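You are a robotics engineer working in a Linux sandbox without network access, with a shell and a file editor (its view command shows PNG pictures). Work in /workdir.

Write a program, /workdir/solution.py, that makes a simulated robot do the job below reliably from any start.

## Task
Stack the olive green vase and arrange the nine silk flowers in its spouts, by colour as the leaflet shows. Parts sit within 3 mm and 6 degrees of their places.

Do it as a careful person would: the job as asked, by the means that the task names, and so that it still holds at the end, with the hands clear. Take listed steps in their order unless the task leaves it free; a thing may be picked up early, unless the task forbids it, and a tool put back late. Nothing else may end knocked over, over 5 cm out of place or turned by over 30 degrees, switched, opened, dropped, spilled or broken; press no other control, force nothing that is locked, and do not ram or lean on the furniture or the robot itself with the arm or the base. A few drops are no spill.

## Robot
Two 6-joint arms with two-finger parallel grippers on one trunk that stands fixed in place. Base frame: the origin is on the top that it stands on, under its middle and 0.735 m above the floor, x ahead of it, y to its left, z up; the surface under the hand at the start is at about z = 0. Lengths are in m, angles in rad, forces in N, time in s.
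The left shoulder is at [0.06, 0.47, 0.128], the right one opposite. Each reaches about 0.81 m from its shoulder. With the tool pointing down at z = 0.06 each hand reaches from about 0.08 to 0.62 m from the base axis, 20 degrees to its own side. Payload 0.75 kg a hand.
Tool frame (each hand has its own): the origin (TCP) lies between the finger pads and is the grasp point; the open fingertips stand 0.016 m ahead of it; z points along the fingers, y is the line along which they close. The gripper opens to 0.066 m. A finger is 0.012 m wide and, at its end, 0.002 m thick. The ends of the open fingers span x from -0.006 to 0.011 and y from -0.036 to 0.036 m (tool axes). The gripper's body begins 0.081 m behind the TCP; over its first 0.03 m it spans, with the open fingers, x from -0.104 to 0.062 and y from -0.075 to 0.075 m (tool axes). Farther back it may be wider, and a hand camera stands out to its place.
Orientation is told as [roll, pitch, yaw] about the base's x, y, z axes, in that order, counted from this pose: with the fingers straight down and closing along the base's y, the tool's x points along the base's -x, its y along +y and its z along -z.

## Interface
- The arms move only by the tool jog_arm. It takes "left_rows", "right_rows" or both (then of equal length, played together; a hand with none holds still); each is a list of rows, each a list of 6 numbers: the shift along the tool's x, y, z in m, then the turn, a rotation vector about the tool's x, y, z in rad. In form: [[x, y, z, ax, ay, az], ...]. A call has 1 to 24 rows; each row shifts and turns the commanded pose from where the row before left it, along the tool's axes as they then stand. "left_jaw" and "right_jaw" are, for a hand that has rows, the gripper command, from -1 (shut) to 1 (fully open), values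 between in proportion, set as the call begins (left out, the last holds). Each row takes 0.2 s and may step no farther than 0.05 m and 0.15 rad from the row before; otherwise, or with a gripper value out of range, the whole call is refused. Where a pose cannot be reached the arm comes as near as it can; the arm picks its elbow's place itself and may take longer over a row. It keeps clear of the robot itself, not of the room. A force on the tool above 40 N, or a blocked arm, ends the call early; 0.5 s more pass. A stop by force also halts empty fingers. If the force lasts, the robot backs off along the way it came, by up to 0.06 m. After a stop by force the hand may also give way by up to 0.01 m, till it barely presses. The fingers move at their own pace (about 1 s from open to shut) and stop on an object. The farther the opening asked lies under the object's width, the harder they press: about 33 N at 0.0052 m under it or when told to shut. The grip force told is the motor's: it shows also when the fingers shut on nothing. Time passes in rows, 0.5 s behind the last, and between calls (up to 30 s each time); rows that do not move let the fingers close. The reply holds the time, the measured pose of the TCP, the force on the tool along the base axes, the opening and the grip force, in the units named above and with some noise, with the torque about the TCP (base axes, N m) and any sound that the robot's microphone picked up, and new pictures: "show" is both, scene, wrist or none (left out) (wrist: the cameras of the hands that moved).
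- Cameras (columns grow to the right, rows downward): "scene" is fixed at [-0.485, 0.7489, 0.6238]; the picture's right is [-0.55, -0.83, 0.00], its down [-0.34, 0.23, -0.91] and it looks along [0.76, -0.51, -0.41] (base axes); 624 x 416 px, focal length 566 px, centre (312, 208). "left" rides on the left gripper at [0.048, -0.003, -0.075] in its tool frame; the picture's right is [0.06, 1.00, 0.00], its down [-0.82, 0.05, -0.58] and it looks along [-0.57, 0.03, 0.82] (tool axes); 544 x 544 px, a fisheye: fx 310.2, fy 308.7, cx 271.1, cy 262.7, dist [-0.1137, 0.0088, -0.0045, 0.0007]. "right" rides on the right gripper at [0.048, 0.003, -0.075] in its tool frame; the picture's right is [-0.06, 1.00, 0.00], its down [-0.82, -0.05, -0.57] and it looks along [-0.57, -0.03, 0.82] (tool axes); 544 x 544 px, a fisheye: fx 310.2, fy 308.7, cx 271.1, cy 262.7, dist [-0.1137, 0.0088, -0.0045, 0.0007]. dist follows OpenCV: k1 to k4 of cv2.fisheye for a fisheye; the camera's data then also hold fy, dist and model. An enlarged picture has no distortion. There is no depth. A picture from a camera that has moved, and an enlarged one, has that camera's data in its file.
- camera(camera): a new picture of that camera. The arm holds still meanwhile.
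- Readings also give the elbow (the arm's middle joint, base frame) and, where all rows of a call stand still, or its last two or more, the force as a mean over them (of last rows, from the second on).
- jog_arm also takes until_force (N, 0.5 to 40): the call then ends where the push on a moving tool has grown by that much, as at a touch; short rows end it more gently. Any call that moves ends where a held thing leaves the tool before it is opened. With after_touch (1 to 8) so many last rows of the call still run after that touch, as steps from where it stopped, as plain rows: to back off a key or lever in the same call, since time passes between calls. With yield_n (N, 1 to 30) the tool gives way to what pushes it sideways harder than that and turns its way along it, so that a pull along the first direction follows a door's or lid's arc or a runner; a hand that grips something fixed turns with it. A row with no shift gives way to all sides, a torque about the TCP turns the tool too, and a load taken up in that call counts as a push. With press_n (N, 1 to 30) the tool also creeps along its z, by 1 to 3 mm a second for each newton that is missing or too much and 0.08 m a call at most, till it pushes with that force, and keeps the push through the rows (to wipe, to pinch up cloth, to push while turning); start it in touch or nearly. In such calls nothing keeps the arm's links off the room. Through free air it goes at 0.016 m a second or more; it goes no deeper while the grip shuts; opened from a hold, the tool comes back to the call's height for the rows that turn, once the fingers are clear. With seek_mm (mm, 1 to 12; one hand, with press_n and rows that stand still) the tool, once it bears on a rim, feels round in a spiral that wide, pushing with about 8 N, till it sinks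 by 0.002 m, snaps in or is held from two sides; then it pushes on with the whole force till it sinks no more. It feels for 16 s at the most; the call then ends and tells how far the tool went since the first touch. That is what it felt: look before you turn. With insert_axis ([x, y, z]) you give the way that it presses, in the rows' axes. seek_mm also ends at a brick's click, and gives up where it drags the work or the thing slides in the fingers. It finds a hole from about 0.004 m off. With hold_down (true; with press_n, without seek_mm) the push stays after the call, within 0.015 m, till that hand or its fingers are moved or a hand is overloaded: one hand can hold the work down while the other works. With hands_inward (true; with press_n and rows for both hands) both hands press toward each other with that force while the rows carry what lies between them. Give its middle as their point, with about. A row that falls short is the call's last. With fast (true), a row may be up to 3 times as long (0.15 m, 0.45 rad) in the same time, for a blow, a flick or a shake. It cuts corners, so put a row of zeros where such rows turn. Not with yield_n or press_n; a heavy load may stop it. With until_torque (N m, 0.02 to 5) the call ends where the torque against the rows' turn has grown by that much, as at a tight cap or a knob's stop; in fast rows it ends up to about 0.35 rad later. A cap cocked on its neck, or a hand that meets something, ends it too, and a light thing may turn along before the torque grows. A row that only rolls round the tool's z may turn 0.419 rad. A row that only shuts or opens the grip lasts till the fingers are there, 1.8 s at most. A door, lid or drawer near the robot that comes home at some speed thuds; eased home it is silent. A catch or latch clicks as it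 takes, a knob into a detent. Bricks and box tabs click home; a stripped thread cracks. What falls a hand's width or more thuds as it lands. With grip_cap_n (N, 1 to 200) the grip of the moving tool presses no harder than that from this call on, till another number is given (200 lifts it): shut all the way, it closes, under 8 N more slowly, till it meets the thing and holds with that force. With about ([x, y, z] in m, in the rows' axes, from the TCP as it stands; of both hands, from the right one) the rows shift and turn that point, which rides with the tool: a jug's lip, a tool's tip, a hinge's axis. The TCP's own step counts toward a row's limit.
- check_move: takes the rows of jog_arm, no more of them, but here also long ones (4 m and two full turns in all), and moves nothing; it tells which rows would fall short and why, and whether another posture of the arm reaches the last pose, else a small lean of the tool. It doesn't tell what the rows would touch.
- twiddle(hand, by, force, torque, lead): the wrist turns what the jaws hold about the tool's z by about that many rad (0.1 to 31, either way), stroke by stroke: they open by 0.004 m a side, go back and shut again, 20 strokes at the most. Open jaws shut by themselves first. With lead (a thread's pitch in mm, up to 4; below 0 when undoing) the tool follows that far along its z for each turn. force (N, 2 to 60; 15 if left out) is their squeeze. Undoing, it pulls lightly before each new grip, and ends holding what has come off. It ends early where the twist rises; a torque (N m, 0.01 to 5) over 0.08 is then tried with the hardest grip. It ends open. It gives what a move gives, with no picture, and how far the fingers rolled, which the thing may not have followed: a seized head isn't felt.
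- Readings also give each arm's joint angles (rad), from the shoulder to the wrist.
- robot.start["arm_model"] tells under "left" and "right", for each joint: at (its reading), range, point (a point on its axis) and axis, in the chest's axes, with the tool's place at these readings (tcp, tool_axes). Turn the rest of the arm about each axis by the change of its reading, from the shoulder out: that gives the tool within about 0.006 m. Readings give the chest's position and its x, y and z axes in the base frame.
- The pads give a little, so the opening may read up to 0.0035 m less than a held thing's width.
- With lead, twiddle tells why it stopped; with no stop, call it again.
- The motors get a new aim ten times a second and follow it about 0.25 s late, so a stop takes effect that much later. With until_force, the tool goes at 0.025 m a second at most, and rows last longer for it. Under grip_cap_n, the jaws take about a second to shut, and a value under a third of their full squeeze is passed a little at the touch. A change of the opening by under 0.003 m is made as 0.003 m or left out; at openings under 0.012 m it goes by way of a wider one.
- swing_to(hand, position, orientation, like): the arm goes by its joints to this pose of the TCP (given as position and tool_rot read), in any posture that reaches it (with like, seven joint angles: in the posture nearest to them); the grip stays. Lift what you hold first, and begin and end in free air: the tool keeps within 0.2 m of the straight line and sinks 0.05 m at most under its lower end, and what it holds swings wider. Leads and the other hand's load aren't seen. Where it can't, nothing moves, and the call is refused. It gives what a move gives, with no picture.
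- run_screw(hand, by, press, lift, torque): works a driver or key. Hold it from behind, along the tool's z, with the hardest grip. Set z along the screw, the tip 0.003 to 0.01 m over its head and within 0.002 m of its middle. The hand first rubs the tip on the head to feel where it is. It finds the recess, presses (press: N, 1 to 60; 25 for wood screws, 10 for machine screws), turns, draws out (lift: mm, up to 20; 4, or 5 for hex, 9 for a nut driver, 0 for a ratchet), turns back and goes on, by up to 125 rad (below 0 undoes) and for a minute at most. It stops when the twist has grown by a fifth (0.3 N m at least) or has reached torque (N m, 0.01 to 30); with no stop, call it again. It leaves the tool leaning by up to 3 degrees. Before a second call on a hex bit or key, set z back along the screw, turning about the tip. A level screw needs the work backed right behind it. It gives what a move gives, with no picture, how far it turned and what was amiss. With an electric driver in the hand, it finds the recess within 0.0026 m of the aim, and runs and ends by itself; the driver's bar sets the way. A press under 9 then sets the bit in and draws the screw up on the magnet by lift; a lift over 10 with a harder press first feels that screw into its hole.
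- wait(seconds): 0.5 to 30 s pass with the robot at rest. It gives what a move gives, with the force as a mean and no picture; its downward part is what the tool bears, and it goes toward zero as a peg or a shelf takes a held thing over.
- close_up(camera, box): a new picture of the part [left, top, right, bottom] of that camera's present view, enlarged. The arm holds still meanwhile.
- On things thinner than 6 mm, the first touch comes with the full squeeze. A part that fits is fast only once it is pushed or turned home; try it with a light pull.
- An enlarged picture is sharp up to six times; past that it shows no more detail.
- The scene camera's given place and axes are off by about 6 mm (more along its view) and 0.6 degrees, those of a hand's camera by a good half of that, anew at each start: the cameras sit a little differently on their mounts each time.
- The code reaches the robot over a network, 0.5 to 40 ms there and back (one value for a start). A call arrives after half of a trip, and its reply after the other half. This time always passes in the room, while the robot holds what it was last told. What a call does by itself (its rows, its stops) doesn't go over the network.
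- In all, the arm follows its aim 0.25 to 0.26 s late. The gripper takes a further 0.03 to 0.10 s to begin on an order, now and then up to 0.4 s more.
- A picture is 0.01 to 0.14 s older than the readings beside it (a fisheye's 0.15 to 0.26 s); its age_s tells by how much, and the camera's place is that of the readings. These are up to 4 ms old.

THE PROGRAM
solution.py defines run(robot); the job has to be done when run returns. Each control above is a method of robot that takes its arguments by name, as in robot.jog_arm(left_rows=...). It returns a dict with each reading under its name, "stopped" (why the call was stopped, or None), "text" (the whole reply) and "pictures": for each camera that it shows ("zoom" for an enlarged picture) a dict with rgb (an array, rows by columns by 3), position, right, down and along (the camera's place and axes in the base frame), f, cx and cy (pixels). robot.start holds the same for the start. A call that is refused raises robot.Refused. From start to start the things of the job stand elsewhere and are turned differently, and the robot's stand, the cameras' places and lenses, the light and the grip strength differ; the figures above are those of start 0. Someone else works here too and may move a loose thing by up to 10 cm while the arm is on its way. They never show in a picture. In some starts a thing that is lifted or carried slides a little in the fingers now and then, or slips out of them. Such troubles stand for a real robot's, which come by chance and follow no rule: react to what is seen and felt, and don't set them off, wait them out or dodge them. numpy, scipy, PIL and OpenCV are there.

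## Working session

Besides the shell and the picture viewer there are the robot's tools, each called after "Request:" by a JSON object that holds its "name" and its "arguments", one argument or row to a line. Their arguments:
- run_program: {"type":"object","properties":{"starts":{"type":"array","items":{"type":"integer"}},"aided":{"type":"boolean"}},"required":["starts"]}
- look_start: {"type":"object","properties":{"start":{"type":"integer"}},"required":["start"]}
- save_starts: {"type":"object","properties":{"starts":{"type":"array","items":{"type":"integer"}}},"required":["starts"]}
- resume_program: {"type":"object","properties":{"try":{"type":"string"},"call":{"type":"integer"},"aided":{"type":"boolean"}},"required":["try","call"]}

Start 0 reads:
time: 0.0
left_position: [0.3116, 0.169, 0.2753]
left_tool_rot: [0.007, 0.007, 0.0]
left_wrist_force: [0.5, 0.2, -0.1]
left_torque: [0.0, 0.02, -0.01]
left_opening: 0.0659
left_grasp_force: 0.1
left_joint angles: [0.874, 0.138, 0.0, 1.239, 0.002, 1.777, 0.873]
left_elbow: [0.124, 0.3929, 0.417]
right_position: [0.3334, -0.1194, 0.2452]
right_tool_rot: [-0.012, 0.009, 0.002]
right_wrist_force: [-0.1, -0.2, -0.1]
right_torque: [0.01, -0.02, -0.02]
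right_opening: 0.0659
right_grasp_force: 0.2
right_joint angles: [0.908, 0.325, 0.0, 1.073, 0.0, 1.758, 0.906]
right_elbow: [0.154, -0.3499, 0.3929]
chest position: [0.0001, -0.0001, 0.1281]
chest axes: [[1.0, 0.0, 0.0], [0.0, 1.0, 0.0], [0.0, 0.0, 1.0]]
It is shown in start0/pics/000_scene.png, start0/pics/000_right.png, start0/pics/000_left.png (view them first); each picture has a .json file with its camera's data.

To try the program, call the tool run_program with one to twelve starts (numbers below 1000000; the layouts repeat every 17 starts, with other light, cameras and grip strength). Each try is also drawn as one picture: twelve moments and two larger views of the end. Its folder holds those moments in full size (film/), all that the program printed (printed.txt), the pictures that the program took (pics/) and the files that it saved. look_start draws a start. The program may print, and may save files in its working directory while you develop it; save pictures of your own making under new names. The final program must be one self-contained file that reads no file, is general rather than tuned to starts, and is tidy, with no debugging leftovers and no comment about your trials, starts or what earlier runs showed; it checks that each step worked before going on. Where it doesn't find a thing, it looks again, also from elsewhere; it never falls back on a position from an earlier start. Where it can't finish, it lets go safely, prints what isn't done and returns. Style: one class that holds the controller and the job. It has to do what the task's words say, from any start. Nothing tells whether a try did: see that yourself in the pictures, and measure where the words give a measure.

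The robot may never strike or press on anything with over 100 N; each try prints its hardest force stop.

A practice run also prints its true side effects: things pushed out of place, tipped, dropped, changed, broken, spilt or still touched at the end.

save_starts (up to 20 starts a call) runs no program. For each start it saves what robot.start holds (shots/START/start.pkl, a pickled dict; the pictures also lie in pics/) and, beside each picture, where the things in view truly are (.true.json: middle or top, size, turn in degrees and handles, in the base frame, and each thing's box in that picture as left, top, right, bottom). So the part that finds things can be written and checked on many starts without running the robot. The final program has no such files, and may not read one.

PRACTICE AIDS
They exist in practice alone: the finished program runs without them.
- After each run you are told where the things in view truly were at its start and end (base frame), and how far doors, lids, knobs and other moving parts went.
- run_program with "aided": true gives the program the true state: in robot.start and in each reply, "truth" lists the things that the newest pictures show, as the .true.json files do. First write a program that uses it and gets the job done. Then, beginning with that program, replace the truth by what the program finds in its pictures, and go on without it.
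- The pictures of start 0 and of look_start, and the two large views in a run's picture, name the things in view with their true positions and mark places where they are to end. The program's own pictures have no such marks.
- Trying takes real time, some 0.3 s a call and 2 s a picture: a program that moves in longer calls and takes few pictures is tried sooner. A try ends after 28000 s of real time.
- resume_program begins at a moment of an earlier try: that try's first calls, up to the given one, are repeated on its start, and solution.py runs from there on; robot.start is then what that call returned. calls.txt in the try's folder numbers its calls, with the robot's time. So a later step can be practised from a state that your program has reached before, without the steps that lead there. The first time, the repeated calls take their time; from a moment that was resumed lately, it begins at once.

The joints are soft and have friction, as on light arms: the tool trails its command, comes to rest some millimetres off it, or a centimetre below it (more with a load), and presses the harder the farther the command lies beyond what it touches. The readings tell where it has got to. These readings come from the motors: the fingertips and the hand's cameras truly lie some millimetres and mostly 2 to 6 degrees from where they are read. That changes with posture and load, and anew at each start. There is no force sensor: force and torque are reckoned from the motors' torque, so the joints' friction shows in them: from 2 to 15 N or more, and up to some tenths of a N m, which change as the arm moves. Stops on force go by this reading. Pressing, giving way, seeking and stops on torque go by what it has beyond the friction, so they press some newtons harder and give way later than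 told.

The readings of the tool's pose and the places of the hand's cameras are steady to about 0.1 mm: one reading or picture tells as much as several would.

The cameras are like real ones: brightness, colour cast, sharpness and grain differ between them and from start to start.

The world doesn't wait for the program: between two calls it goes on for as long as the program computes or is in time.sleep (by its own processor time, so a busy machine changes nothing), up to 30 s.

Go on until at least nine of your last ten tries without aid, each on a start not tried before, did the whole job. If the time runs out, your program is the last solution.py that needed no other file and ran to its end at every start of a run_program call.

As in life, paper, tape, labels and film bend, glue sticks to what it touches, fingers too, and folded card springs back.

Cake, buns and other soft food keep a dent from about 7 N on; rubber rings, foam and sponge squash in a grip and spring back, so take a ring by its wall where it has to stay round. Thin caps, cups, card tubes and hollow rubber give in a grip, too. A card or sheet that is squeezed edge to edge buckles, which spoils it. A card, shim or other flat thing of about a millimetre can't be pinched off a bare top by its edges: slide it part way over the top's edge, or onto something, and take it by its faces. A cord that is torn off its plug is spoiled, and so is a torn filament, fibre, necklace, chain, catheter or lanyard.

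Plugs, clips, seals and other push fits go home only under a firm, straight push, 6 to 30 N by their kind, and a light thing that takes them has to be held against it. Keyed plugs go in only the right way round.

```bash
cd /workdir; ls -laR . | head -50; cat start0/pics/*.json; nproc; free -g; python3 -c "import numpy, scipy, cv2, PIL, sys; print(sys.version, numpy.__version__, scipy.__version__, cv2.__version__, PIL.__version__)"; pip list 2>/dev/null
```

```text
.:
total 16
drwxr-xr-x  4 agent agent 4096 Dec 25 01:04 .
drwxr-xr-x 22 root  root  4096 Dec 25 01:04 ..
drwxr-xr-x  2 agent agent 4096 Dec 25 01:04 pics
drwxr-xr-x  3 agent agent 4096 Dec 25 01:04 start0

./pics:
total 8
drwxr-xr-x 2 agent agent 4096 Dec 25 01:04 .
drwxr-xr-x 4 agent agent 4096 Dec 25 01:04 ..

./start0:
total 12
drwxr-xr-x 3 agent agent 4096 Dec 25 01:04 .
drwxr-xr-x 4 agent agent 4096 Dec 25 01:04 ..
drwxr-xr-x 2 agent agent 4096 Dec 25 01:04 pics

./start0/pics:
total 1332
drwxr-xr-x 2 agent agent   4096 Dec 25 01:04 .
drwxr-xr-x 3 agent agent   4096 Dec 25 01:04 ..
-rw-r--r-- 1 agent agent    271 Jan  1  1970 000_left.json
-rw-r--r-- 1 agent agent 433412 Jan  1  1970 000_left.png
-rw-r--r-- 1 agent agent    277 Jan  1  1970 000_right.json
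-rw-r--r-- 1 agent agent 431049 Jan  1  1970 000_right.png
-rw-r--r-- 1 agent agent    199 Jan  1  1970 000_scene.json
-rw-r--r-- 1 agent agent 472335 Jan  1  1970 000_scene.png
{"position": [0.264, 0.1656, 0.3495], "right": [-0.06, 0.9982, 0.0085], "down": [0.8201, 0.0444, 0.5705], "along": [0.569, 0.0412, -0.8213], "f": 310.2, "cx": 271.1, "cy": 262.7, "fy": 308.7, "dist": [-0.1137, 0.0088, -0.0045, 0.0007], "model": "fisheye", "age_s": 0.203}{"position": [0.2863, -0.1155, 0.3201], "right": [0.0573, 0.9983, -0.0112], "down": [0.8213, -0.0408, 0.569], "along": [0.5675, -0.0419, -0.8223], "f": 310.2, "cx": 271.1, "cy": 262.7, "fy": 308.7, "dist": [-0.1137, 0.0088, -0.0045, 0.0007], "model": "fisheye", "age_s": 0.192}{"position": [-0.485, 0.7489, 0.6238], "right": [-0.5537, -0.8327, 0.0], "down": [-0.3401, 0.2261, -0.9128], "along": [0.7601, -0.5055, -0.4084], "f": 566.1, "cx": 312.0, "cy": 208.0, "age_s": 0.051}2
               total        used        free      shared  buff/cache   available
Mem:               3           0           3           0           0           3
Swap:              0           0           0
3.13.15 (main, Aug  5 2026, 12:25:43) [GCC 15.3.0] 2.3.5 1.16.1 4.12.0 12.3.0
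```

View /workdir/start0/pics/000_scene.png

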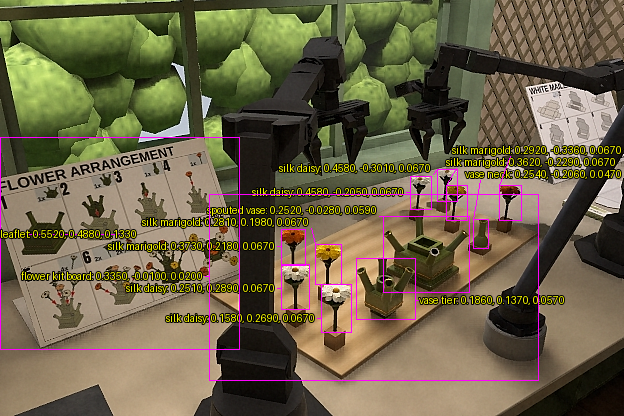

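View /workdir/start0/pics/000_right.png

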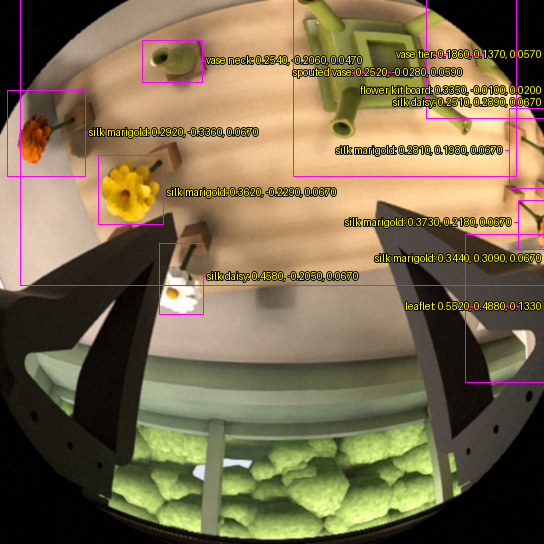

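View /workdir/start0/pics/000_left.png

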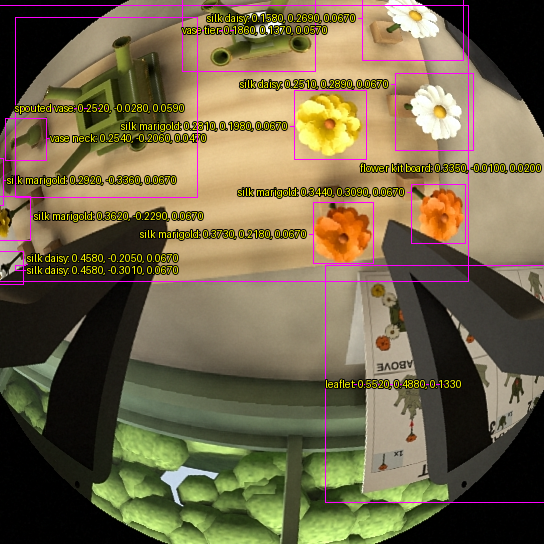

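Request:
{"name": "save_starts", "arguments": {
  "starts": [0,1,2,3,4,5,6,7,8,9,10,11,12,13,14,15,16]
}}

```text
shots/0: start.pkl, pics/000_scene.true.json, pics/000_right.true.json, pics/000_left.true.json
shots/1: start.pkl, pics/000_scene.true.json, pics/000_right.true.json, pics/000_left.true.json
shots/2: start.pkl, pics/000_scene.true.json, pics/000_right.true.json, pics/000_left.true.json
shots/3: start.pkl, pics/000_scene.true.json, pics/000_right.true.json, pics/000_left.true.json
shots/4: start.pkl, pics/000_scene.true.json, pics/000_right.true.json, pics/000_left.true.json
shots/5: start.pkl, pics/000_scene.true.json, pics/000_right.true.json, pics/000_left.true.json
shots/6: start.pkl, pics/000_scene.true.json, pics/000_right.true.json, pics/000_left.true.json
shots/7: start.pkl, pics/000_scene.true.json, pics/000_right.true.json, pics/000_left.true.json
shots/8: start.pkl, pics/000_scene.true.json, pics/000_right.true.json, pics/000_left.true.json
shots/9: start.pkl, pics/000_scene.true.json, pics/000_right.true.json, pics/000_left.true.json
shots/10: start.pkl, pics/000_scene.true.json, pics/000_right.true.json, pics/000_left.true.json
shots/11: start.pkl, pics/000_scene.true.json, pics/000_right.true.json, pics/000_left.true.json
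shots/12: start.pkl, pics/000_scene.true.json, pics/000_right.true.json, pics/000_left.true.json
shots/13: start.pkl, pics/000_scene.true.json, pics/000_right.true.json, pics/000_left.true.json
shots/14: start.pkl, pics/000_scene.true.json, pics/000_right.true.json, pics/000_left.true.json
shots/15: start.pkl, pics/000_scene.true.json, pics/000_right.true.json, pics/000_left.true.json
shots/16: start.pkl, pics/000_scene.true.json, pics/000_right.true.json, pics/000_left.true.json
```

Request:
{"name": "look_start", "arguments": {
  "start": 1
}}

```text
time: 0.0
left_position: [0.3176, 0.1567, 0.2711]
left_tool_rot: [0.009, 0.007, -0.002]
left_wrist_force: [0.4, 0.0, 0.9]
left_torque: [-0.02, 0.01, 0.01]
left_opening: 0.066
left_grasp_force: 0.0
left_joint angles: [0.881, 0.185, 0.0, 1.189, 0.0, 1.78, 0.88]
left_elbow: [0.1319, 0.382, 0.412]
right_position: [0.2846, -0.0564, 0.2697]
right_tool_rot: [-0.014, 0.007, 0.002]
right_wrist_force: [-0.8, 0.6, 0.5]
right_torque: [-0.01, -0.01, 0.02]
right_opening: 0.066
right_grasp_force: 0.1
right_joint angles: [1.073, 0.483, 0.0, 0.737, 0.0, 1.937, 1.072]
right_elbow: [0.1521, -0.3011, 0.366]
chest position: [-0.0001, -0.0001, 0.1281]
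chest axes: [[1.0, 0.0, 0.0], [0.0, 1.0, 0.0], [0.0, 0.0, 1.0]]
pictures: runs/002_start1/pics/000_scene.png, runs/002_start1/pics/000_right.png, runs/002_start1/pics/000_left.png
```

```bash
cd /workdir; ls -R shots/0 runs; cat shots/0/pics/000_scene.true.json; echo; python3 -c "
import pickle,pprint
d=pickle.load(open('shots/0/start.pkl','rb'))
for k,v in d.items():
    if k=='pictures':
        for c,p in v.items(): print(c,{a:(b if a!='rgb' else b.shape) for a,b in p.items()})
    else: print(k, repr(v))
"
```

```text
runs:
002_start1

runs/002_start1:
pics

runs/002_start1/pics:
000_left.json
000_left.png
000_right.json
000_right.png
000_scene.json
000_scene.png

shots/0:
pics
start.pkl

shots/0/pics:
000_left.json
000_left.png
000_left.true.json
000_right.json
000_right.png
000_right.true.json
000_scene.json
000_scene.png
000_scene.true.json
{"time_s": 0.0, "things": [{"name": "vase tier", "centre": [0.186, 0.137, 0.057], "size": [0.081, 0.081, 0.095], "yaw": -78.0, "tilt": 0, "foot_top_z": [0.01, 0.105], "box": [356, 258, 415, 319]}, {"name": "vase neck", "centre": [0.254, -0.206, 0.047], "size": [0.033, 0.033, 0.074], "yaw": -78.0, "tilt": 0, "foot_top_z": [0.01, 0.084], "box": [473, 219, 488, 248]}, {"name": "silk marigold", "centre": [0.344, 0.309, 0.067], "size": [0.044, 0.043, 0.114], "yaw": -78.0, "tilt": 0, "foot_top_z": [0.01, 0.124]}, {"name": "silk marigold", "centre": [0.362, -0.229, 0.067], "size": [0.044, 0.043, 0.114], "yaw": -78.0, "tilt": 0, "foot_top_z": [0.01, 0.124], "box": [446, 185, 467, 220]}, {"name": "silk marigold", "centre": [0.292, -0.336, 0.067], "size": [0.044, 0.043, 0.114], "yaw": -78.0, "tilt": 0, "foot_top_z": [0.01, 0.124], "box": [499, 185, 521, 220]}, {"name": "silk marigold", "centre": [0.281, 0.198, 0.067], "size": [0.044, 0.043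, 0.114], "yaw": -78.0, "tilt": 0, "foot_top_z": [0.01, 0.124], "box": [315, 244, 341, 284]}, {"name": "silk daisy", "centre": [0.458, -0.301, 0.067], "size": [0.044, 0.043, 0.114], "yaw": -78.0, "tilt": 0, "foot_top_z": [0.01, 0.124], "box": [437, 169, 457, 201]}, {"name": "silk daisy", "centre": [0.158, 0.269, 0.067], "size": [0.044, 0.043, 0.114], "yaw": -78.0, "tilt": 0, "foot_top_z": [0.01, 0.124], "box": [321, 284, 351, 332]}, {"name": "silk daisy", "centre": [0.251, 0.289, 0.067], "size": [0.044, 0.043, 0.114], "yaw": -78.0, "tilt": 0, "foot_top_z": [0.01, 0.124], "box": [281, 264, 309, 309]}, {"name": "silk daisy", "centre": [0.458, -0.205, 0.067], "size": [0.044, 0.043, 0.114], "yaw": -78.0, "tilt": 1, "foot_top_z": [0.009, 0.125], "box": [410, 176, 431, 209]}, {"name": "silk marigold", "centre": [0.373, 0.218, 0.067], "size": [0.044, 0.043, 0.114], "yaw": -78.0, "tilt": 0, "foot_top_z": [0.01, 0.124], "box": [281, 229, 305, 265]}, {"name": "spouted vase", "centre": [0.252, -0.028, 0.059], "size": [0.129, 0.129, 0.099], "yaw": -78.0, "tilt": 0, "foot_top_z": [0.01, 0.109], "box": [383, 216, 469, 292]}, {"name": "flower kit board", "centre": [0.335, -0.01, 0.02], "size": [0.72, 0.35, 0.04], "yaw": -78.0, "tilt": 0, "foot_top_z": [0.0, 0.04], "box": [209, 194, 538, 380]}, {"name": "leaflet", "centre": [0.552, 0.488, 0.133], "size": [0.42, 0.193, 0.265], "yaw": -85.0, "tilt": 0, "foot_top_z": [0.0, 0.265], "box": [0, 137, 239, 349]}]}
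stopped None
text 'time: 0.0\nleft_position: [0.3116, 0.169, 0.2753]\nleft_tool_rot: [0.007, 0.007, 0.0]\nleft_wrist_force: [0.5, 0.2, -0.1]\nleft_torque: [0.0, 0.02, -0.01]\nleft_opening: 0.0659\nleft_grasp_force: 0.1\nleft_joint angles: [0.874, 0.138, 0.0, 1.239, 0.002, 1.777, 0.873]\nleft_elbow: [0.124, 0.3929, 0.417]\nright_position: [0.3334, -0.1194, 0.2452]\nright_tool_rot: [-0.012, 0.009, 0.002]\nright_wrist_force: [-0.1, -0.2, -0.1]\nright_torque: [0.01, -0.02, -0.02]\nright_opening: 0.0659\nright_grasp_force: 0.2\nright_joint angles: [0.908, 0.325, 0.0, 1.073, 0.0, 1.758, 0.906]\nright_elbow: [0.154, -0.3499, 0.3929]\nchest position: [0.0001, -0.0001, 0.1281]\nchest axes: [[1.0, 0.0, 0.0], [0.0, 1.0, 0.0], [0.0, 0.0, 1.0]]'
time 0.0
left_position [0.3116, 0.169, 0.2753]
left_tool_rot [0.007, 0.007, 0.0]
left_wrist_force [0.5, 0.2, -0.1]
left_torque [0.0, 0.02, -0.01]
left_opening 0.0659
left_grasp_force 0.1
left_joint angles [0.874, 0.138, 0.0, 1.239, 0.002, 1.777, 0.873]
left_elbow [0.124, 0.3929, 0.417]
right_position [0.3334, -0.1194, 0.2452]
right_tool_rot [-0.012, 0.009, 0.002]
right_wrist_force [-0.1, -0.2, -0.1]
right_torque [0.01, -0.02, -0.02]
right_opening 0.0659
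right_grasp_force 0.2
right_joint angles [0.908, 0.325, 0.0, 1.073, 0.0, 1.758, 0.906]
right_elbow [0.154, -0.3499, 0.3929]
chest position [0.0001, -0.0001, 0.1281]
chest axes [[1.0, 0.0, 0.0], [0.0, 1.0, 0.0], [0.0, 0.0, 1.0]]
scene {'position': array([-0.485 ,  0.7489,  0.6238]), 'right': array([-0.5537, -0.8327,  0.    ]), 'down': array([-0.3401,  0.2261, -0.9128]), 'along': array([ 0.7601, -0.5055, -0.4084]), 'f': 566.1, 'cx': 312.0, 'cy': 208.0, 'age_s': 0.051, 'rgb': (416, 624, 3)}
right {'position': array([ 0.2863, -0.1155,  0.3201]), 'right': array([ 0.0573,  0.9983, -0.0112]), 'down': array([ 0.8213, -0.0408,  0.569 ]), 'along': array([ 0.5675, -0.0419, -0.8223]), 'f': 310.2, 'cx': 271.1, 'cy': 262.7, 'fy': 308.7, 'dist': array([-0.1137,  0.0088, -0.0045,  0.0007]), 'model': 'fisheye', 'age_s': 0.192, 'rgb': (544, 544, 3)}
left {'position': array([0.264 , 0.1656, 0.3495]), 'right': array([-0.06  ,  0.9982,  0.0085]), 'down': array([0.8201, 0.0444, 0.5705]), 'along': array([ 0.569 ,  0.0412, -0.8213]), 'f': 310.2, 'cx': 271.1, 'cy': 262.7, 'fy': 308.7, 'dist': array([-0.1137,  0.0088, -0.0045,  0.0007]), 'model': 'fisheye', 'age_s': 0.203, 'rgb': (544, 544, 3)}
arm_model {'left': {'at': [0.87406, 0.13718, 0.0, 1.23883, 0.00087, 1.7764, 0.87319], 'range': [[-3.05433, 3.05433], [-1.81514, 1.22173], [0.0, 0.0], [0.03491, 3.10669], [-3.05433, 3.05433], [-1.8326, 2.19911], [-3.05433, 3.05433]], 'point': [[0.06, 0.47, -0.048], [0.06, 0.47, 0.0], [0.06, 0.47, 0.0], [0.1242, 0.3933, 0.2891], [0.2501, 0.2428, 0.3278], [0.313, 0.1676, 0.3472], [0.3122, 0.1684, 0.2424]], 'axis': [[0.0, 0.0, -1.0], [0.767, 0.6417, 0.0], [0.0, 0.0, 0.0], [0.767, 0.6417, 0.0], [-0.6295, 0.7525, -0.1936], [0.7671, 0.6416, -0.0009], [0.0076, -0.0077, 0.9999]], 'slides': [False, False, False, False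, False, False, False], 'tcp': [0.3116, 0.1691, 0.1474], 'tool_axes': [[-1.0, 0.0003, 0.0068], [0.0004, 1.0, 0.0077], [-0.0068, 0.0077, -0.9999]]}, 'right': {'at': [0.90827, 0.32446, 0.0, 1.0739, 0.00035, 1.75807, 0.906], 'range': [[-3.05433, 3.05433], [-1.81514, 1.22173], [0.0, 0.0], [0.03491, 3.10669], [-3.05433, 3.05433], [-1.8326, 2.19911], [-3.05433, 3.05433]], 'point': [[0.06, -0.47, -0.048], [0.06, -0.47, 0.0], [0.06, -0.47, 0.0], [0.1535, -0.3501, 0.2654], [0.2747, -0.1947, 0.2997], [0.3353, -0.1171, 0.3168], [0.3344, -0.1183, 0.2121]], 'axis': [[0.0, 0.0, 1.0], [-0.7885, 0.6151, 0.0], [0.0, 0.0, 0.0], [-0.7885, 0.6151, 0.0], [0.606, 0.7768, 0.1715], [-0.7885, 0.615, 0.0003], [-0.0095, -0.0116, -0.9999]], 'slides': [False, False, False, False, False, False, False], 'tcp': [0.3335, -0.1194, 0.1171], 'tool_axes': [[-1.0, -0.0016, 0.0087], [-0.0017, 0.9999, -0.0115], [-0.0087, -0.0116, -0.9999]]}}
```

View /workdir/runs/002_start1/pics/000_scene.png

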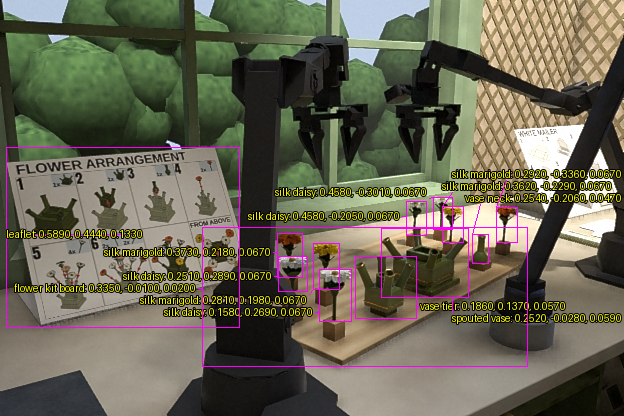

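```bash
cd /workdir; python3 -c "
import json,pickle
for s in range(17):
    T={}
    for c in ['scene','left','right']:
        for t in json.load(open(f'shots/{s}/pics/000_{c}.true.json'))['things']:
            T[(t['name'],tuple(t['centre']))]=t
    d=pickle.load(open(f'shots/{s}/start.pkl','rb'))
    print('---',s,d['left_position'],d['right_position'],d['pictures']['scene']['position'],d['pictures']['scene']['f'], d['chest position'], d['arm_model']['left']['point'][0],d['arm_model']['right']['point'][0])
    for k in sorted(T): print('   ',k[0],k[1],T[k]['yaw'],T[k]['size'] if 'silk' not in k[0] else '')
"
python3 -c "
from PIL import Image
ims=[Image.open(f'/workdir/shots/{s}/pics/000_scene.png') for s in range(17)]
for j in range(2):
    W=Image.new('RGB',(624*3,416*3))
    for i,im in enumerate(ims[j*9:j*9+9]): W.paste(im,((i%3)*624,(i//3)*416))
    W.save(f'/tmp/m{j}.png')
"
```

```text
--- 0 [0.3116, 0.169, 0.2753] [0.3334, -0.1194, 0.2452] [-0.485   0.7489  0.6238] 566.1 [0.0001, -0.0001, 0.1281] [0.06, 0.47, -0.048] [0.06, -0.47, -0.048]
    flower kit board (0.335, -0.01, 0.02) -78.0 [0.72, 0.35, 0.04]
    leaflet (0.552, 0.488, 0.133) -85.0 [0.42, 0.193, 0.265]
    silk daisy (0.158, 0.269, 0.067) -78.0 
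    silk daisy (0.251, 0.289, 0.067) -78.0 
    silk daisy (0.458, -0.301, 0.067) -78.0 
    silk daisy (0.458, -0.205, 0.067) -78.0 
    silk marigold (0.281, 0.198, 0.067) -78.0 
    silk marigold (0.292, -0.336, 0.067) -78.0 
    silk marigold (0.344, 0.309, 0.067) -78.0 
    silk marigold (0.362, -0.229, 0.067) -78.0 
    silk marigold (0.373, 0.218, 0.067) -78.0 
    spouted vase (0.252, -0.028, 0.059) -78.0 [0.129, 0.129, 0.099]
    vase neck (0.254, -0.206, 0.047) -78.0 [0.033, 0.033, 0.074]
    vase tier (0.186, 0.137, 0.057) -78.0 [0.081, 0.081, 0.095]
--- 1 [0.3176, 0.1567, 0.2711] [0.2846, -0.0564, 0.2697] [-0.5188  0.7805  0.425 ] 571.5 [-0.0001, -0.0001, 0.1281] [0.06, 0.47, -0.048] [0.06, -0.47, -0.048]
    flower kit board (0.335, -0.01, 0.02) -78.0 [0.72, 0.35, 0.04]
    leaflet (0.589, 0.444, 0.133) -87.0 [0.42, 0.193, 0.265]
    silk daisy (0.158, 0.269, 0.067) -78.0 
    silk daisy (0.251, 0.289, 0.067) -78.0 
    silk daisy (0.458, -0.301, 0.067) -78.0 
    silk daisy (0.458, -0.205, 0.067) -78.0 
    silk marigold (0.281, 0.198, 0.067) -78.0 
    silk marigold (0.292, -0.336, 0.067) -78.0 
    silk marigold (0.344, 0.309, 0.067) -78.0 
    silk marigold (0.362, -0.229, 0.067) -78.0 
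    silk marigold (0.373, 0.218, 0.067) -78.0 
    spouted vase (0.252, -0.028, 0.059) -78.0 [0.129, 0.129, 0.099]
    vase neck (0.254, -0.206, 0.047) -78.0 [0.033, 0.033, 0.074]
    vase tier (0.186, 0.137, 0.057) -78.0 [0.081, 0.081, 0.095]
--- 2 [0.3122, 0.1678, 0.2466] [0.3478, -0.0669, 0.2448] [-0.2341 -0.7649  0.4801] 571.5 [0.0002, 0.0002, 0.1281] [0.06, 0.47, -0.048] [0.06, -0.47, -0.048]
    flower kit board (0.335, -0.01, 0.02) -78.0 [0.72, 0.35, 0.04]
    silk daisy (0.158, 0.269, 0.067) -78.0 
    silk daisy (0.251, 0.289, 0.067) -78.0 
    silk daisy (0.458, -0.301, 0.067) -78.0 
    silk daisy (0.458, -0.205, 0.067) -78.0 
    silk marigold (0.281, 0.198, 0.067) -78.0 
    silk marigold (0.292, -0.336, 0.067) -78.0 
    silk marigold (0.344, 0.309, 0.067) -78.0 
    silk marigold (0.362, -0.229, 0.067) -78.0 
    silk marigold (0.373, 0.218, 0.067) -78.0 
    spouted vase (0.252, -0.028, 0.059) -78.0 [0.129, 0.129, 0.099]
    vase neck (0.254, -0.206, 0.047) -78.0 [0.033, 0.033, 0.074]
    vase tier (0.186, 0.137, 0.057) -78.0 [0.081, 0.081, 0.095]
--- 3 [0.3539, 0.2234, 0.2472] [0.2801, -0.0739, 0.2696] [-0.5844 -0.8961  0.6405] 571.5 [0.0001, -0.0001, 0.1278] [0.06, 0.47, -0.048] [0.06, -0.47, -0.048]
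    flower kit board (0.335, -0.01, 0.02) -78.0 [0.72, 0.35, 0.04]
    leaflet (0.566, 0.431, 0.133) -84.0 [0.42, 0.193, 0.265]
    silk daisy (0.158, 0.269, 0.067) -78.0 
    silk daisy (0.251, 0.289, 0.067) -78.0 
    silk daisy (0.458, -0.301, 0.067) -78.0 
    silk daisy (0.458, -0.205, 0.067) -78.0 
    silk marigold (0.281, 0.198, 0.067) -78.0 
    silk marigold (0.292, -0.336, 0.067) -78.0 
    silk marigold (0.344, 0.309, 0.067) -78.0 
    silk marigold (0.362, -0.229, 0.067) -78.0 
    silk marigold (0.373, 0.218, 0.067) -78.0 
    spouted vase (0.252, -0.028, 0.059) -78.0 [0.129, 0.129, 0.099]
    vase neck (0.254, -0.206, 0.047) -78.0 [0.033, 0.033, 0.074]
    vase tier (0.186, 0.137, 0.057) -78.0 [0.081, 0.081, 0.095]
--- 4 [0.3056, 0.1797, 0.283] [0.3316, -0.1246, 0.2458] [-0.18   -0.7543  0.4893] 571.5 [0.0001, -0.0002, 0.1281] [0.06, 0.47, -0.048] [0.06, -0.47, -0.048]
    flower kit board (0.335, -0.01, 0.02) -78.0 [0.72, 0.35, 0.04]
    silk daisy (0.158, 0.269, 0.067) -78.0 
    silk daisy (0.251, 0.289, 0.067) -78.0 
    silk daisy (0.458, -0.301, 0.067) -78.0 
    silk daisy (0.458, -0.205, 0.067) -78.0 
    silk marigold (0.281, 0.198, 0.067) -78.0 
    silk marigold (0.292, -0.336, 0.067) -78.0 
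    silk marigold (0.344, 0.309, 0.067) -78.0 
    silk marigold (0.362, -0.229, 0.067) -78.0 
    silk marigold (0.373, 0.218, 0.067) -78.0 
    spouted vase (0.252, -0.028, 0.059) -78.0 [0.129, 0.129, 0.099]
    vase neck (0.254, -0.206, 0.047) -78.0 [0.033, 0.033, 0.074]
    vase tier (0.186, 0.137, 0.057) -78.0 [0.081, 0.081, 0.095]
--- 5 [0.3171, 0.1587, 0.2466] [0.3322, -0.1238, 0.2458] [-0.2152 -0.7322  0.5315] 571.5 [-0.0, 0.0001, 0.128] [0.06, 0.47, -0.048] [0.06, -0.47, -0.048]
    flower kit board (0.335, -0.01, 0.02) -78.0 [0.72, 0.35, 0.04]
    leaflet (0.553, 0.508, 0.133) -83.0 [0.42, 0.193, 0.265]
    silk daisy (0.158, 0.269, 0.067) -78.0 
    silk daisy (0.251, 0.289, 0.067) -78.0 
    silk daisy (0.458, -0.301, 0.067) -78.0 
    silk daisy (0.458, -0.205, 0.067) -78.0 
    silk marigold (0.281, 0.198, 0.067) -78.0 
    silk marigold (0.292, -0.336, 0.067) -78.0 
    silk marigold (0.344, 0.309, 0.067) -78.0 
    silk marigold (0.362, -0.229, 0.067) -78.0 
    silk marigold (0.373, 0.218, 0.067) -78.0 
    spouted vase (0.252, -0.028, 0.059) -78.0 [0.129, 0.129, 0.099]
    vase neck (0.254, -0.206, 0.047) -78.0 [0.033, 0.033, 0.074]
    vase tier (0.186, 0.137, 0.057) -78.0 [0.081, 0.081, 0.095]
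--- 6 [0.3461, 0.235, 0.2467] [0.3446, -0.0809, 0.2455] [-0.4107  0.6385  0.7495] 571.5 [0.0001, -0.0, 0.128] [0.06, 0.47, -0.048] [0.06, -0.47, -0.048]
    flower kit board (0.335, -0.01, 0.02) -78.0 [0.72, 0.35, 0.04]
    leaflet (0.558, 0.421, 0.133) -82.0 [0.42, 0.193, 0.265]
    silk daisy (0.158, 0.269, 0.067) -78.0 
    silk daisy (0.251, 0.289, 0.067) -78.0 
    silk daisy (0.458, -0.301, 0.067) -78.0 
    silk daisy (0.458, -0.205, 0.067) -78.0 
    silk marigold (0.281, 0.198, 0.067) -78.0 
    silk marigold (0.292, -0.336, 0.067) -78.0 
    silk marigold (0.344, 0.309, 0.067) -78.0 
    silk marigold (0.362, -0.229, 0.067) -78.0 
    silk marigold (0.373, 0.218, 0.067) -78.0 
    spouted vase (0.252, -0.028, 0.059) -78.0 [0.129, 0.129, 0.099]
    vase neck (0.254, -0.206, 0.047) -78.0 [0.033, 0.033, 0.074]
    vase tier (0.186, 0.137, 0.057) -78.0 [0.081, 0.081, 0.095]
--- 7 [0.2907, 0.2024, 0.2923] [0.3336, -0.1183, 0.246] [-0.2342 -0.718   0.5765] 571.5 [0.0, -0.0001, 0.1278] [0.06, 0.47, -0.048] [0.06, -0.47, -0.048]
    flower kit board (0.335, -0.01, 0.02) -78.0 [0.72, 0.35, 0.04]
    silk daisy (0.158, 0.269, 0.067) -78.0 
    silk daisy (0.251, 0.289, 0.067) -78.0 
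    silk daisy (0.458, -0.301, 0.067) -78.0 
    silk daisy (0.458, -0.205, 0.067) -78.0 
    silk marigold (0.281, 0.198, 0.067) -78.0 
    silk marigold (0.292, -0.336, 0.067) -78.0 
    silk marigold (0.344, 0.309, 0.067) -78.0 
    silk marigold (0.362, -0.229, 0.067) -78.0 
    silk marigold (0.373, 0.218, 0.067) -78.0 
    spouted vase (0.252, -0.028, 0.059) -78.0 [0.129, 0.129, 0.099]
    vase neck (0.254, -0.206, 0.047) -78.0 [0.033, 0.033, 0.074]
    vase tier (0.186, 0.137, 0.057) -78.0 [0.081, 0.081, 0.095]
--- 8 [0.336, 0.2496, 0.2466] [0.3429, -0.088, 0.2457] [-0.5126 -0.9251  0.708 ] 571.5 [0.0001, 0.0, 0.1279] [0.06, 0.47, -0.048] [0.06, -0.47, -0.048]
    flower kit board (0.335, -0.01, 0.02) -78.0 [0.72, 0.35, 0.04]
    leaflet (0.567, 0.457, 0.133) -86.0 [0.42, 0.193, 0.265]
    silk daisy (0.158, 0.269, 0.067) -78.0 
    silk daisy (0.251, 0.289, 0.067) -78.0 
    silk daisy (0.458, -0.301, 0.067) -78.0 
    silk daisy (0.458, -0.205, 0.067) -78.0 
    silk marigold (0.281, 0.198, 0.067) -78.0 
    silk marigold (0.292, -0.336, 0.067) -78.0 
    silk marigold (0.344, 0.309, 0.067) -78.0 
    silk marigold (0.362, -0.229, 0.067) -78.0 
    silk marigold (0.373, 0.218, 0.067) -78.0 
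    spouted vase (0.252, -0.028, 0.059) -78.0 [0.129, 0.129, 0.099]
    vase neck (0.254, -0.206, 0.047) -78.0 [0.033, 0.033, 0.074]
    vase tier (0.186, 0.137, 0.057) -78.0 [0.081, 0.081, 0.095]
--- 9 [0.344, 0.2389, 0.2467] [0.3375, -0.108, 0.2455] [-0.4952  0.7773  0.5125] 549.8 [0.0, -0.0001, 0.128] [0.06, 0.47, -0.048] [0.06, -0.47, -0.048]
    flower kit board (0.335, -0.01, 0.02) -78.0 [0.72, 0.35, 0.04]
    leaflet (0.54, 0.512, 0.133) -75.0 [0.42, 0.193, 0.265]
    silk daisy (0.158, 0.269, 0.067) -78.0 
    silk daisy (0.251, 0.289, 0.067) -78.0 
    silk daisy (0.458, -0.301, 0.067) -78.0 
    silk daisy (0.458, -0.205, 0.067) -78.0 
    silk marigold (0.281, 0.198, 0.067) -78.0 
    silk marigold (0.292, -0.336, 0.067) -78.0 
    silk marigold (0.344, 0.309, 0.067) -78.0 
    silk marigold (0.362, -0.229, 0.067) -78.0 
    silk marigold (0.373, 0.218, 0.067) -78.0 
    spouted vase (0.252, -0.028, 0.059) -78.0 [0.129, 0.129, 0.099]
    vase neck (0.254, -0.206, 0.047) -78.0 [0.033, 0.033, 0.074]
    vase tier (0.186, 0.137, 0.057) -78.0 [0.081, 0.081, 0.095]
--- 10 [0.3511, 0.228, 0.2467] [0.3497, -0.0588, 0.2452] [0.122  1.0739 0.3862] 571.5 [-0.0001, -0.0001, 0.128] [0.06, 0.47, -0.048] [0.06, -0.47, -0.048]
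    flower kit board (0.335, -0.01, 0.02) -78.0 [0.72, 0.35, 0.04]
    leaflet (0.599, 0.39, 0.133) -91.0 [0.42, 0.193, 0.265]
    silk daisy (0.158, 0.269, 0.067) -78.0 
    silk daisy (0.251, 0.289, 0.067) -78.0 
    silk daisy (0.458, -0.301, 0.067) -78.0 
    silk daisy (0.458, -0.205, 0.067) -78.0 
    silk marigold (0.281, 0.198, 0.067) -78.0 
    silk marigold (0.292, -0.336, 0.067) -78.0 
    silk marigold (0.344, 0.309, 0.067) -78.0 
    silk marigold (0.362, -0.229, 0.067) -78.0 
    silk marigold (0.373, 0.218, 0.067) -78.0 
    spouted vase (0.252, -0.028, 0.059) -78.0 [0.129, 0.129, 0.099]
    vase neck (0.254, -0.206, 0.047) -78.0 [0.033, 0.033, 0.074]
    vase tier (0.186, 0.137, 0.057) -78.0 [0.081, 0.081, 0.095]
--- 11 [0.3106, 0.1702, 0.2461] [0.3457, -0.0785, 0.2448] [0.219  1.1238 0.426 ] 554.4 [-0.0, 0.0, 0.1279] [0.06, 0.47, -0.048] [0.06, -0.47, -0.048]
    flower kit board (0.335, -0.01, 0.02) -78.0 [0.72, 0.35, 0.04]
    leaflet (0.593, 0.443, 0.133) -94.0 [0.42, 0.193, 0.265]
    silk daisy (0.158, 0.269, 0.067) -78.0 
    silk daisy (0.251, 0.289, 0.067) -78.0 
    silk daisy (0.458, -0.301, 0.067) -78.0 
    silk daisy (0.458, -0.205, 0.067) -78.0 
    silk marigold (0.281, 0.198, 0.067) -78.0 
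    silk marigold (0.292, -0.336, 0.067) -78.0 
    silk marigold (0.344, 0.309, 0.067) -78.0 
    silk marigold (0.362, -0.229, 0.067) -78.0 
    silk marigold (0.373, 0.218, 0.067) -78.0 
    spouted vase (0.252, -0.028, 0.059) -78.0 [0.129, 0.129, 0.099]
    vase neck (0.254, -0.206, 0.047) -78.0 [0.033, 0.033, 0.074]
    vase tier (0.186, 0.137, 0.057) -78.0 [0.081, 0.081, 0.095]
--- 12 [0.3499, 0.2299, 0.2463] [0.2865, -0.0481, 0.2836] [-0.2621  0.9303  0.5611] 569.8 [0.0001, 0.0001, 0.128] [0.06, 0.47, -0.048] [0.06, -0.47, -0.048]
    flower kit board (0.335, -0.01, 0.02) -78.0 [0.72, 0.35, 0.04]
    leaflet (0.545, 0.496, 0.133) -75.0 [0.42, 0.193, 0.265]
    silk daisy (0.158, 0.269, 0.067) -78.0 
    silk daisy (0.251, 0.289, 0.067) -78.0 
    silk daisy (0.458, -0.301, 0.067) -78.0 
    silk daisy (0.458, -0.205, 0.067) -78.0 
    silk marigold (0.281, 0.198, 0.067) -78.0 
    silk marigold (0.292, -0.336, 0.067) -78.0 
    silk marigold (0.344, 0.309, 0.067) -78.0 
    silk marigold (0.362, -0.229, 0.067) -78.0 
    silk marigold (0.373, 0.218, 0.067) -78.0 
    spouted vase (0.252, -0.028, 0.059) -78.0 [0.129, 0.129, 0.099]
    vase neck (0.254, -0.206, 0.047) -78.0 [0.033, 0.033, 0.074]
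    vase tier (0.186, 0.137, 0.057) -78.0 [0.081, 0.081, 0.095]
--- 13 [0.3118, 0.1689, 0.2466] [0.3454, -0.0781, 0.2451] [-0.2321 -0.7547  0.4582] 571.5 [0.0, 0.0001, 0.1279] [0.06, 0.47, -0.048] [0.06, -0.47, -0.048]
    flower kit board (0.335, -0.01, 0.02) -78.0 [0.72, 0.35, 0.04]
    leaflet (0.564, 0.457, 0.133) -84.0 [0.42, 0.193, 0.265]
    silk daisy (0.158, 0.269, 0.067) -78.0 
    silk daisy (0.251, 0.289, 0.067) -78.0 
    silk daisy (0.458, -0.301, 0.067) -78.0 
    silk daisy (0.458, -0.205, 0.067) -78.0 
    silk marigold (0.281, 0.198, 0.067) -78.0 
    silk marigold (0.292, -0.336, 0.067) -78.0 
    silk marigold (0.344, 0.309, 0.067) -78.0 
    silk marigold (0.362, -0.229, 0.067) -78.0 
    silk marigold (0.373, 0.218, 0.067) -78.0 
    spouted vase (0.252, -0.028, 0.059) -78.0 [0.129, 0.129, 0.099]
    vase neck (0.254, -0.206, 0.047) -78.0 [0.033, 0.033, 0.074]
    vase tier (0.186, 0.137, 0.057) -78.0 [0.081, 0.081, 0.095]
--- 14 [0.2864, 0.2092, 0.3119] [0.3373, -0.1098, 0.2457] [0.0032 1.0466 0.48  ] 570.7 [-0.0001, 0.0001, 0.128] [0.06, 0.47, -0.048] [0.06, -0.47, -0.048]
    flower kit board (0.335, -0.01, 0.02) -78.0 [0.72, 0.35, 0.04]
    leaflet (0.594, 0.407, 0.133) -92.0 [0.42, 0.193, 0.265]
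    silk daisy (0.158, 0.269, 0.067) -78.0 
    silk daisy (0.251, 0.289, 0.067) -78.0 
    silk daisy (0.458, -0.301, 0.067) -78.0 
    silk daisy (0.458, -0.205, 0.067) -78.0 
    silk marigold (0.281, 0.198, 0.067) -78.0 
    silk marigold (0.292, -0.336, 0.067) -78.0 
    silk marigold (0.344, 0.309, 0.067) -78.0 
    silk marigold (0.362, -0.229, 0.067) -78.0 
    silk marigold (0.373, 0.218, 0.067) -78.0 
    spouted vase (0.252, -0.028, 0.059) -78.0 [0.129, 0.129, 0.099]
    vase neck (0.254, -0.206, 0.047) -78.0 [0.033, 0.033, 0.074]
    vase tier (0.186, 0.137, 0.057) -78.0 [0.081, 0.081, 0.095]
--- 15 [0.316, 0.1607, 0.2461] [0.3484, -0.0644, 0.245] [-0.4836 -0.9727  0.6501] 571.5 [-0.0001, -0.0, 0.1281] [0.06, 0.47, -0.048] [0.06, -0.47, -0.048]
    flower kit board (0.335, -0.01, 0.02) -78.0 [0.72, 0.35, 0.04]
    leaflet (0.572, 0.449, 0.133) -86.0 [0.42, 0.193, 0.265]
    silk daisy (0.158, 0.269, 0.067) -78.0 
    silk daisy (0.251, 0.289, 0.067) -78.0 
    silk daisy (0.458, -0.301, 0.067) -78.0 
    silk daisy (0.458, -0.205, 0.067) -78.0 
    silk marigold (0.281, 0.198, 0.067) -78.0 
    silk marigold (0.292, -0.336, 0.067) -78.0 
    silk marigold (0.344, 0.309, 0.067) -78.0 
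    silk marigold (0.362, -0.229, 0.067) -78.0 
    silk marigold (0.373, 0.218, 0.067) -78.0 
    spouted vase (0.252, -0.028, 0.059) -78.0 [0.129, 0.129, 0.099]
    vase neck (0.254, -0.206, 0.047) -78.0 [0.033, 0.033, 0.074]
    vase tier (0.186, 0.137, 0.057) -78.0 [0.081, 0.081, 0.095]
--- 16 [0.302, 0.1855, 0.2968] [0.3433, -0.0881, 0.2451] [-0.2616 -0.7337  0.4827] 571.5 [-0.0002, -0.0001, 0.128] [0.06, 0.47, -0.048] [0.06, -0.47, -0.048]
    flower kit board (0.335, -0.01, 0.02) -78.0 [0.72, 0.35, 0.04]
    leaflet (0.566, 0.477, 0.133) -85.0 [0.42, 0.193, 0.265]
    silk daisy (0.158, 0.269, 0.067) -78.0 
    silk daisy (0.251, 0.289, 0.067) -78.0 
    silk daisy (0.458, -0.301, 0.067) -78.0 
    silk daisy (0.458, -0.205, 0.067) -78.0 
    silk marigold (0.281, 0.198, 0.067) -78.0 
    silk marigold (0.292, -0.336, 0.067) -78.0 
    silk marigold (0.344, 0.309, 0.067) -78.0 
    silk marigold (0.362, -0.229, 0.067) -78.0 
    silk marigold (0.373, 0.218, 0.067) -78.0 
    spouted vase (0.252, -0.028, 0.059) -78.0 [0.129, 0.129, 0.099]
    vase neck (0.254, -0.206, 0.047) -78.0 [0.033, 0.033, 0.074]
    vase tier (0.186, 0.137, 0.057) -78.0 [0.081, 0.081, 0.095]
```

View /tmp/m0.png

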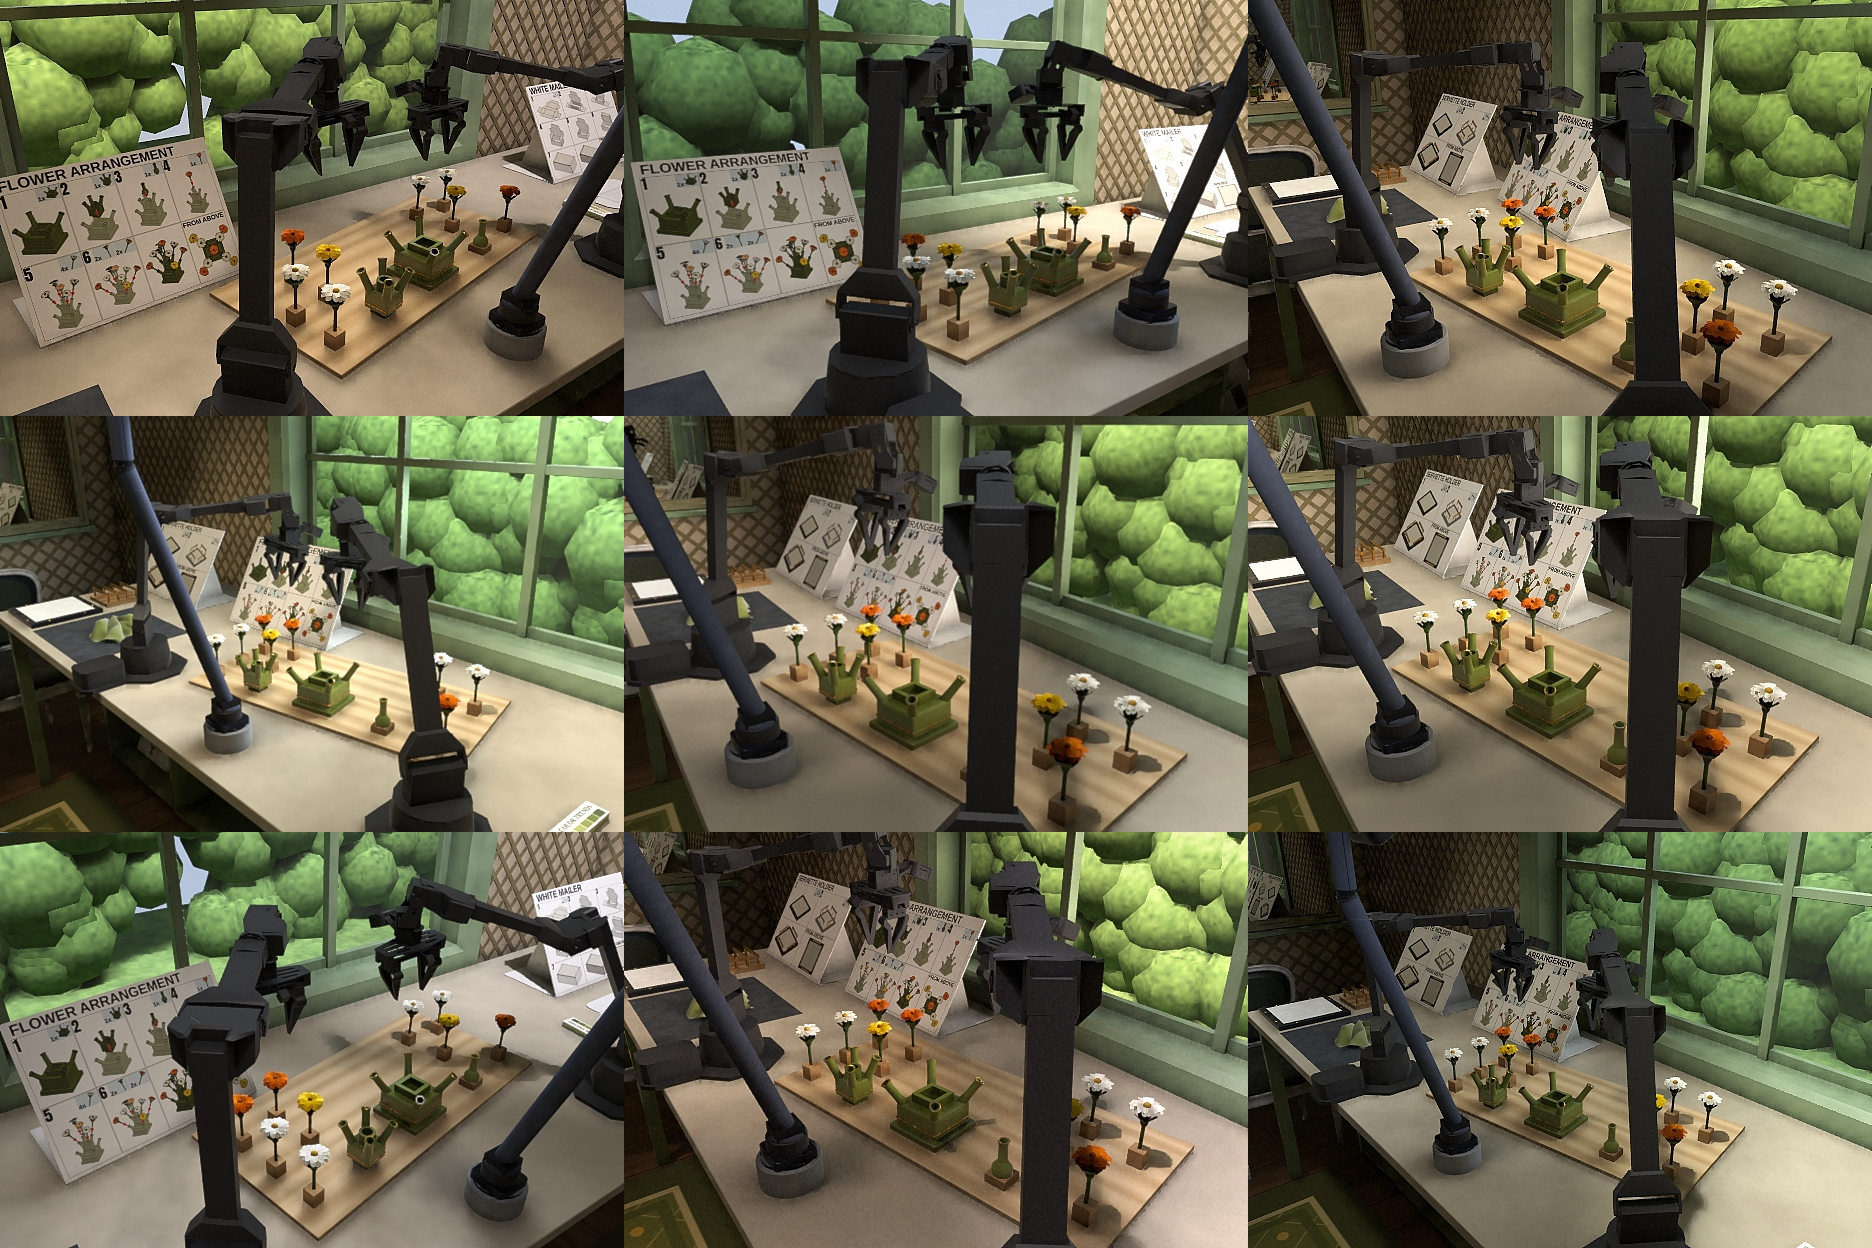

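```bash
cd /workdir; cat > solution.py <<'EOF'
import numpy as np
def run(robot):
    print(robot.start.keys())
    for b in [[15,140,245,330],[15,160,130,260],[110,150,240,250],[25,230,140,325],[130,210,245,305],[345,215,495,325],[260,220,360,365]]:
        r=robot.close_up(camera='scene',box=b)
        print({k:(v if k!='rgb' else v.shape) for k,v in r['pictures']['zoom'].items()}, r['time'] if 'time' in r else None)
    print(r['text'])
    print(robot.start['truth'])
EOF
```

```text
(no output)
```

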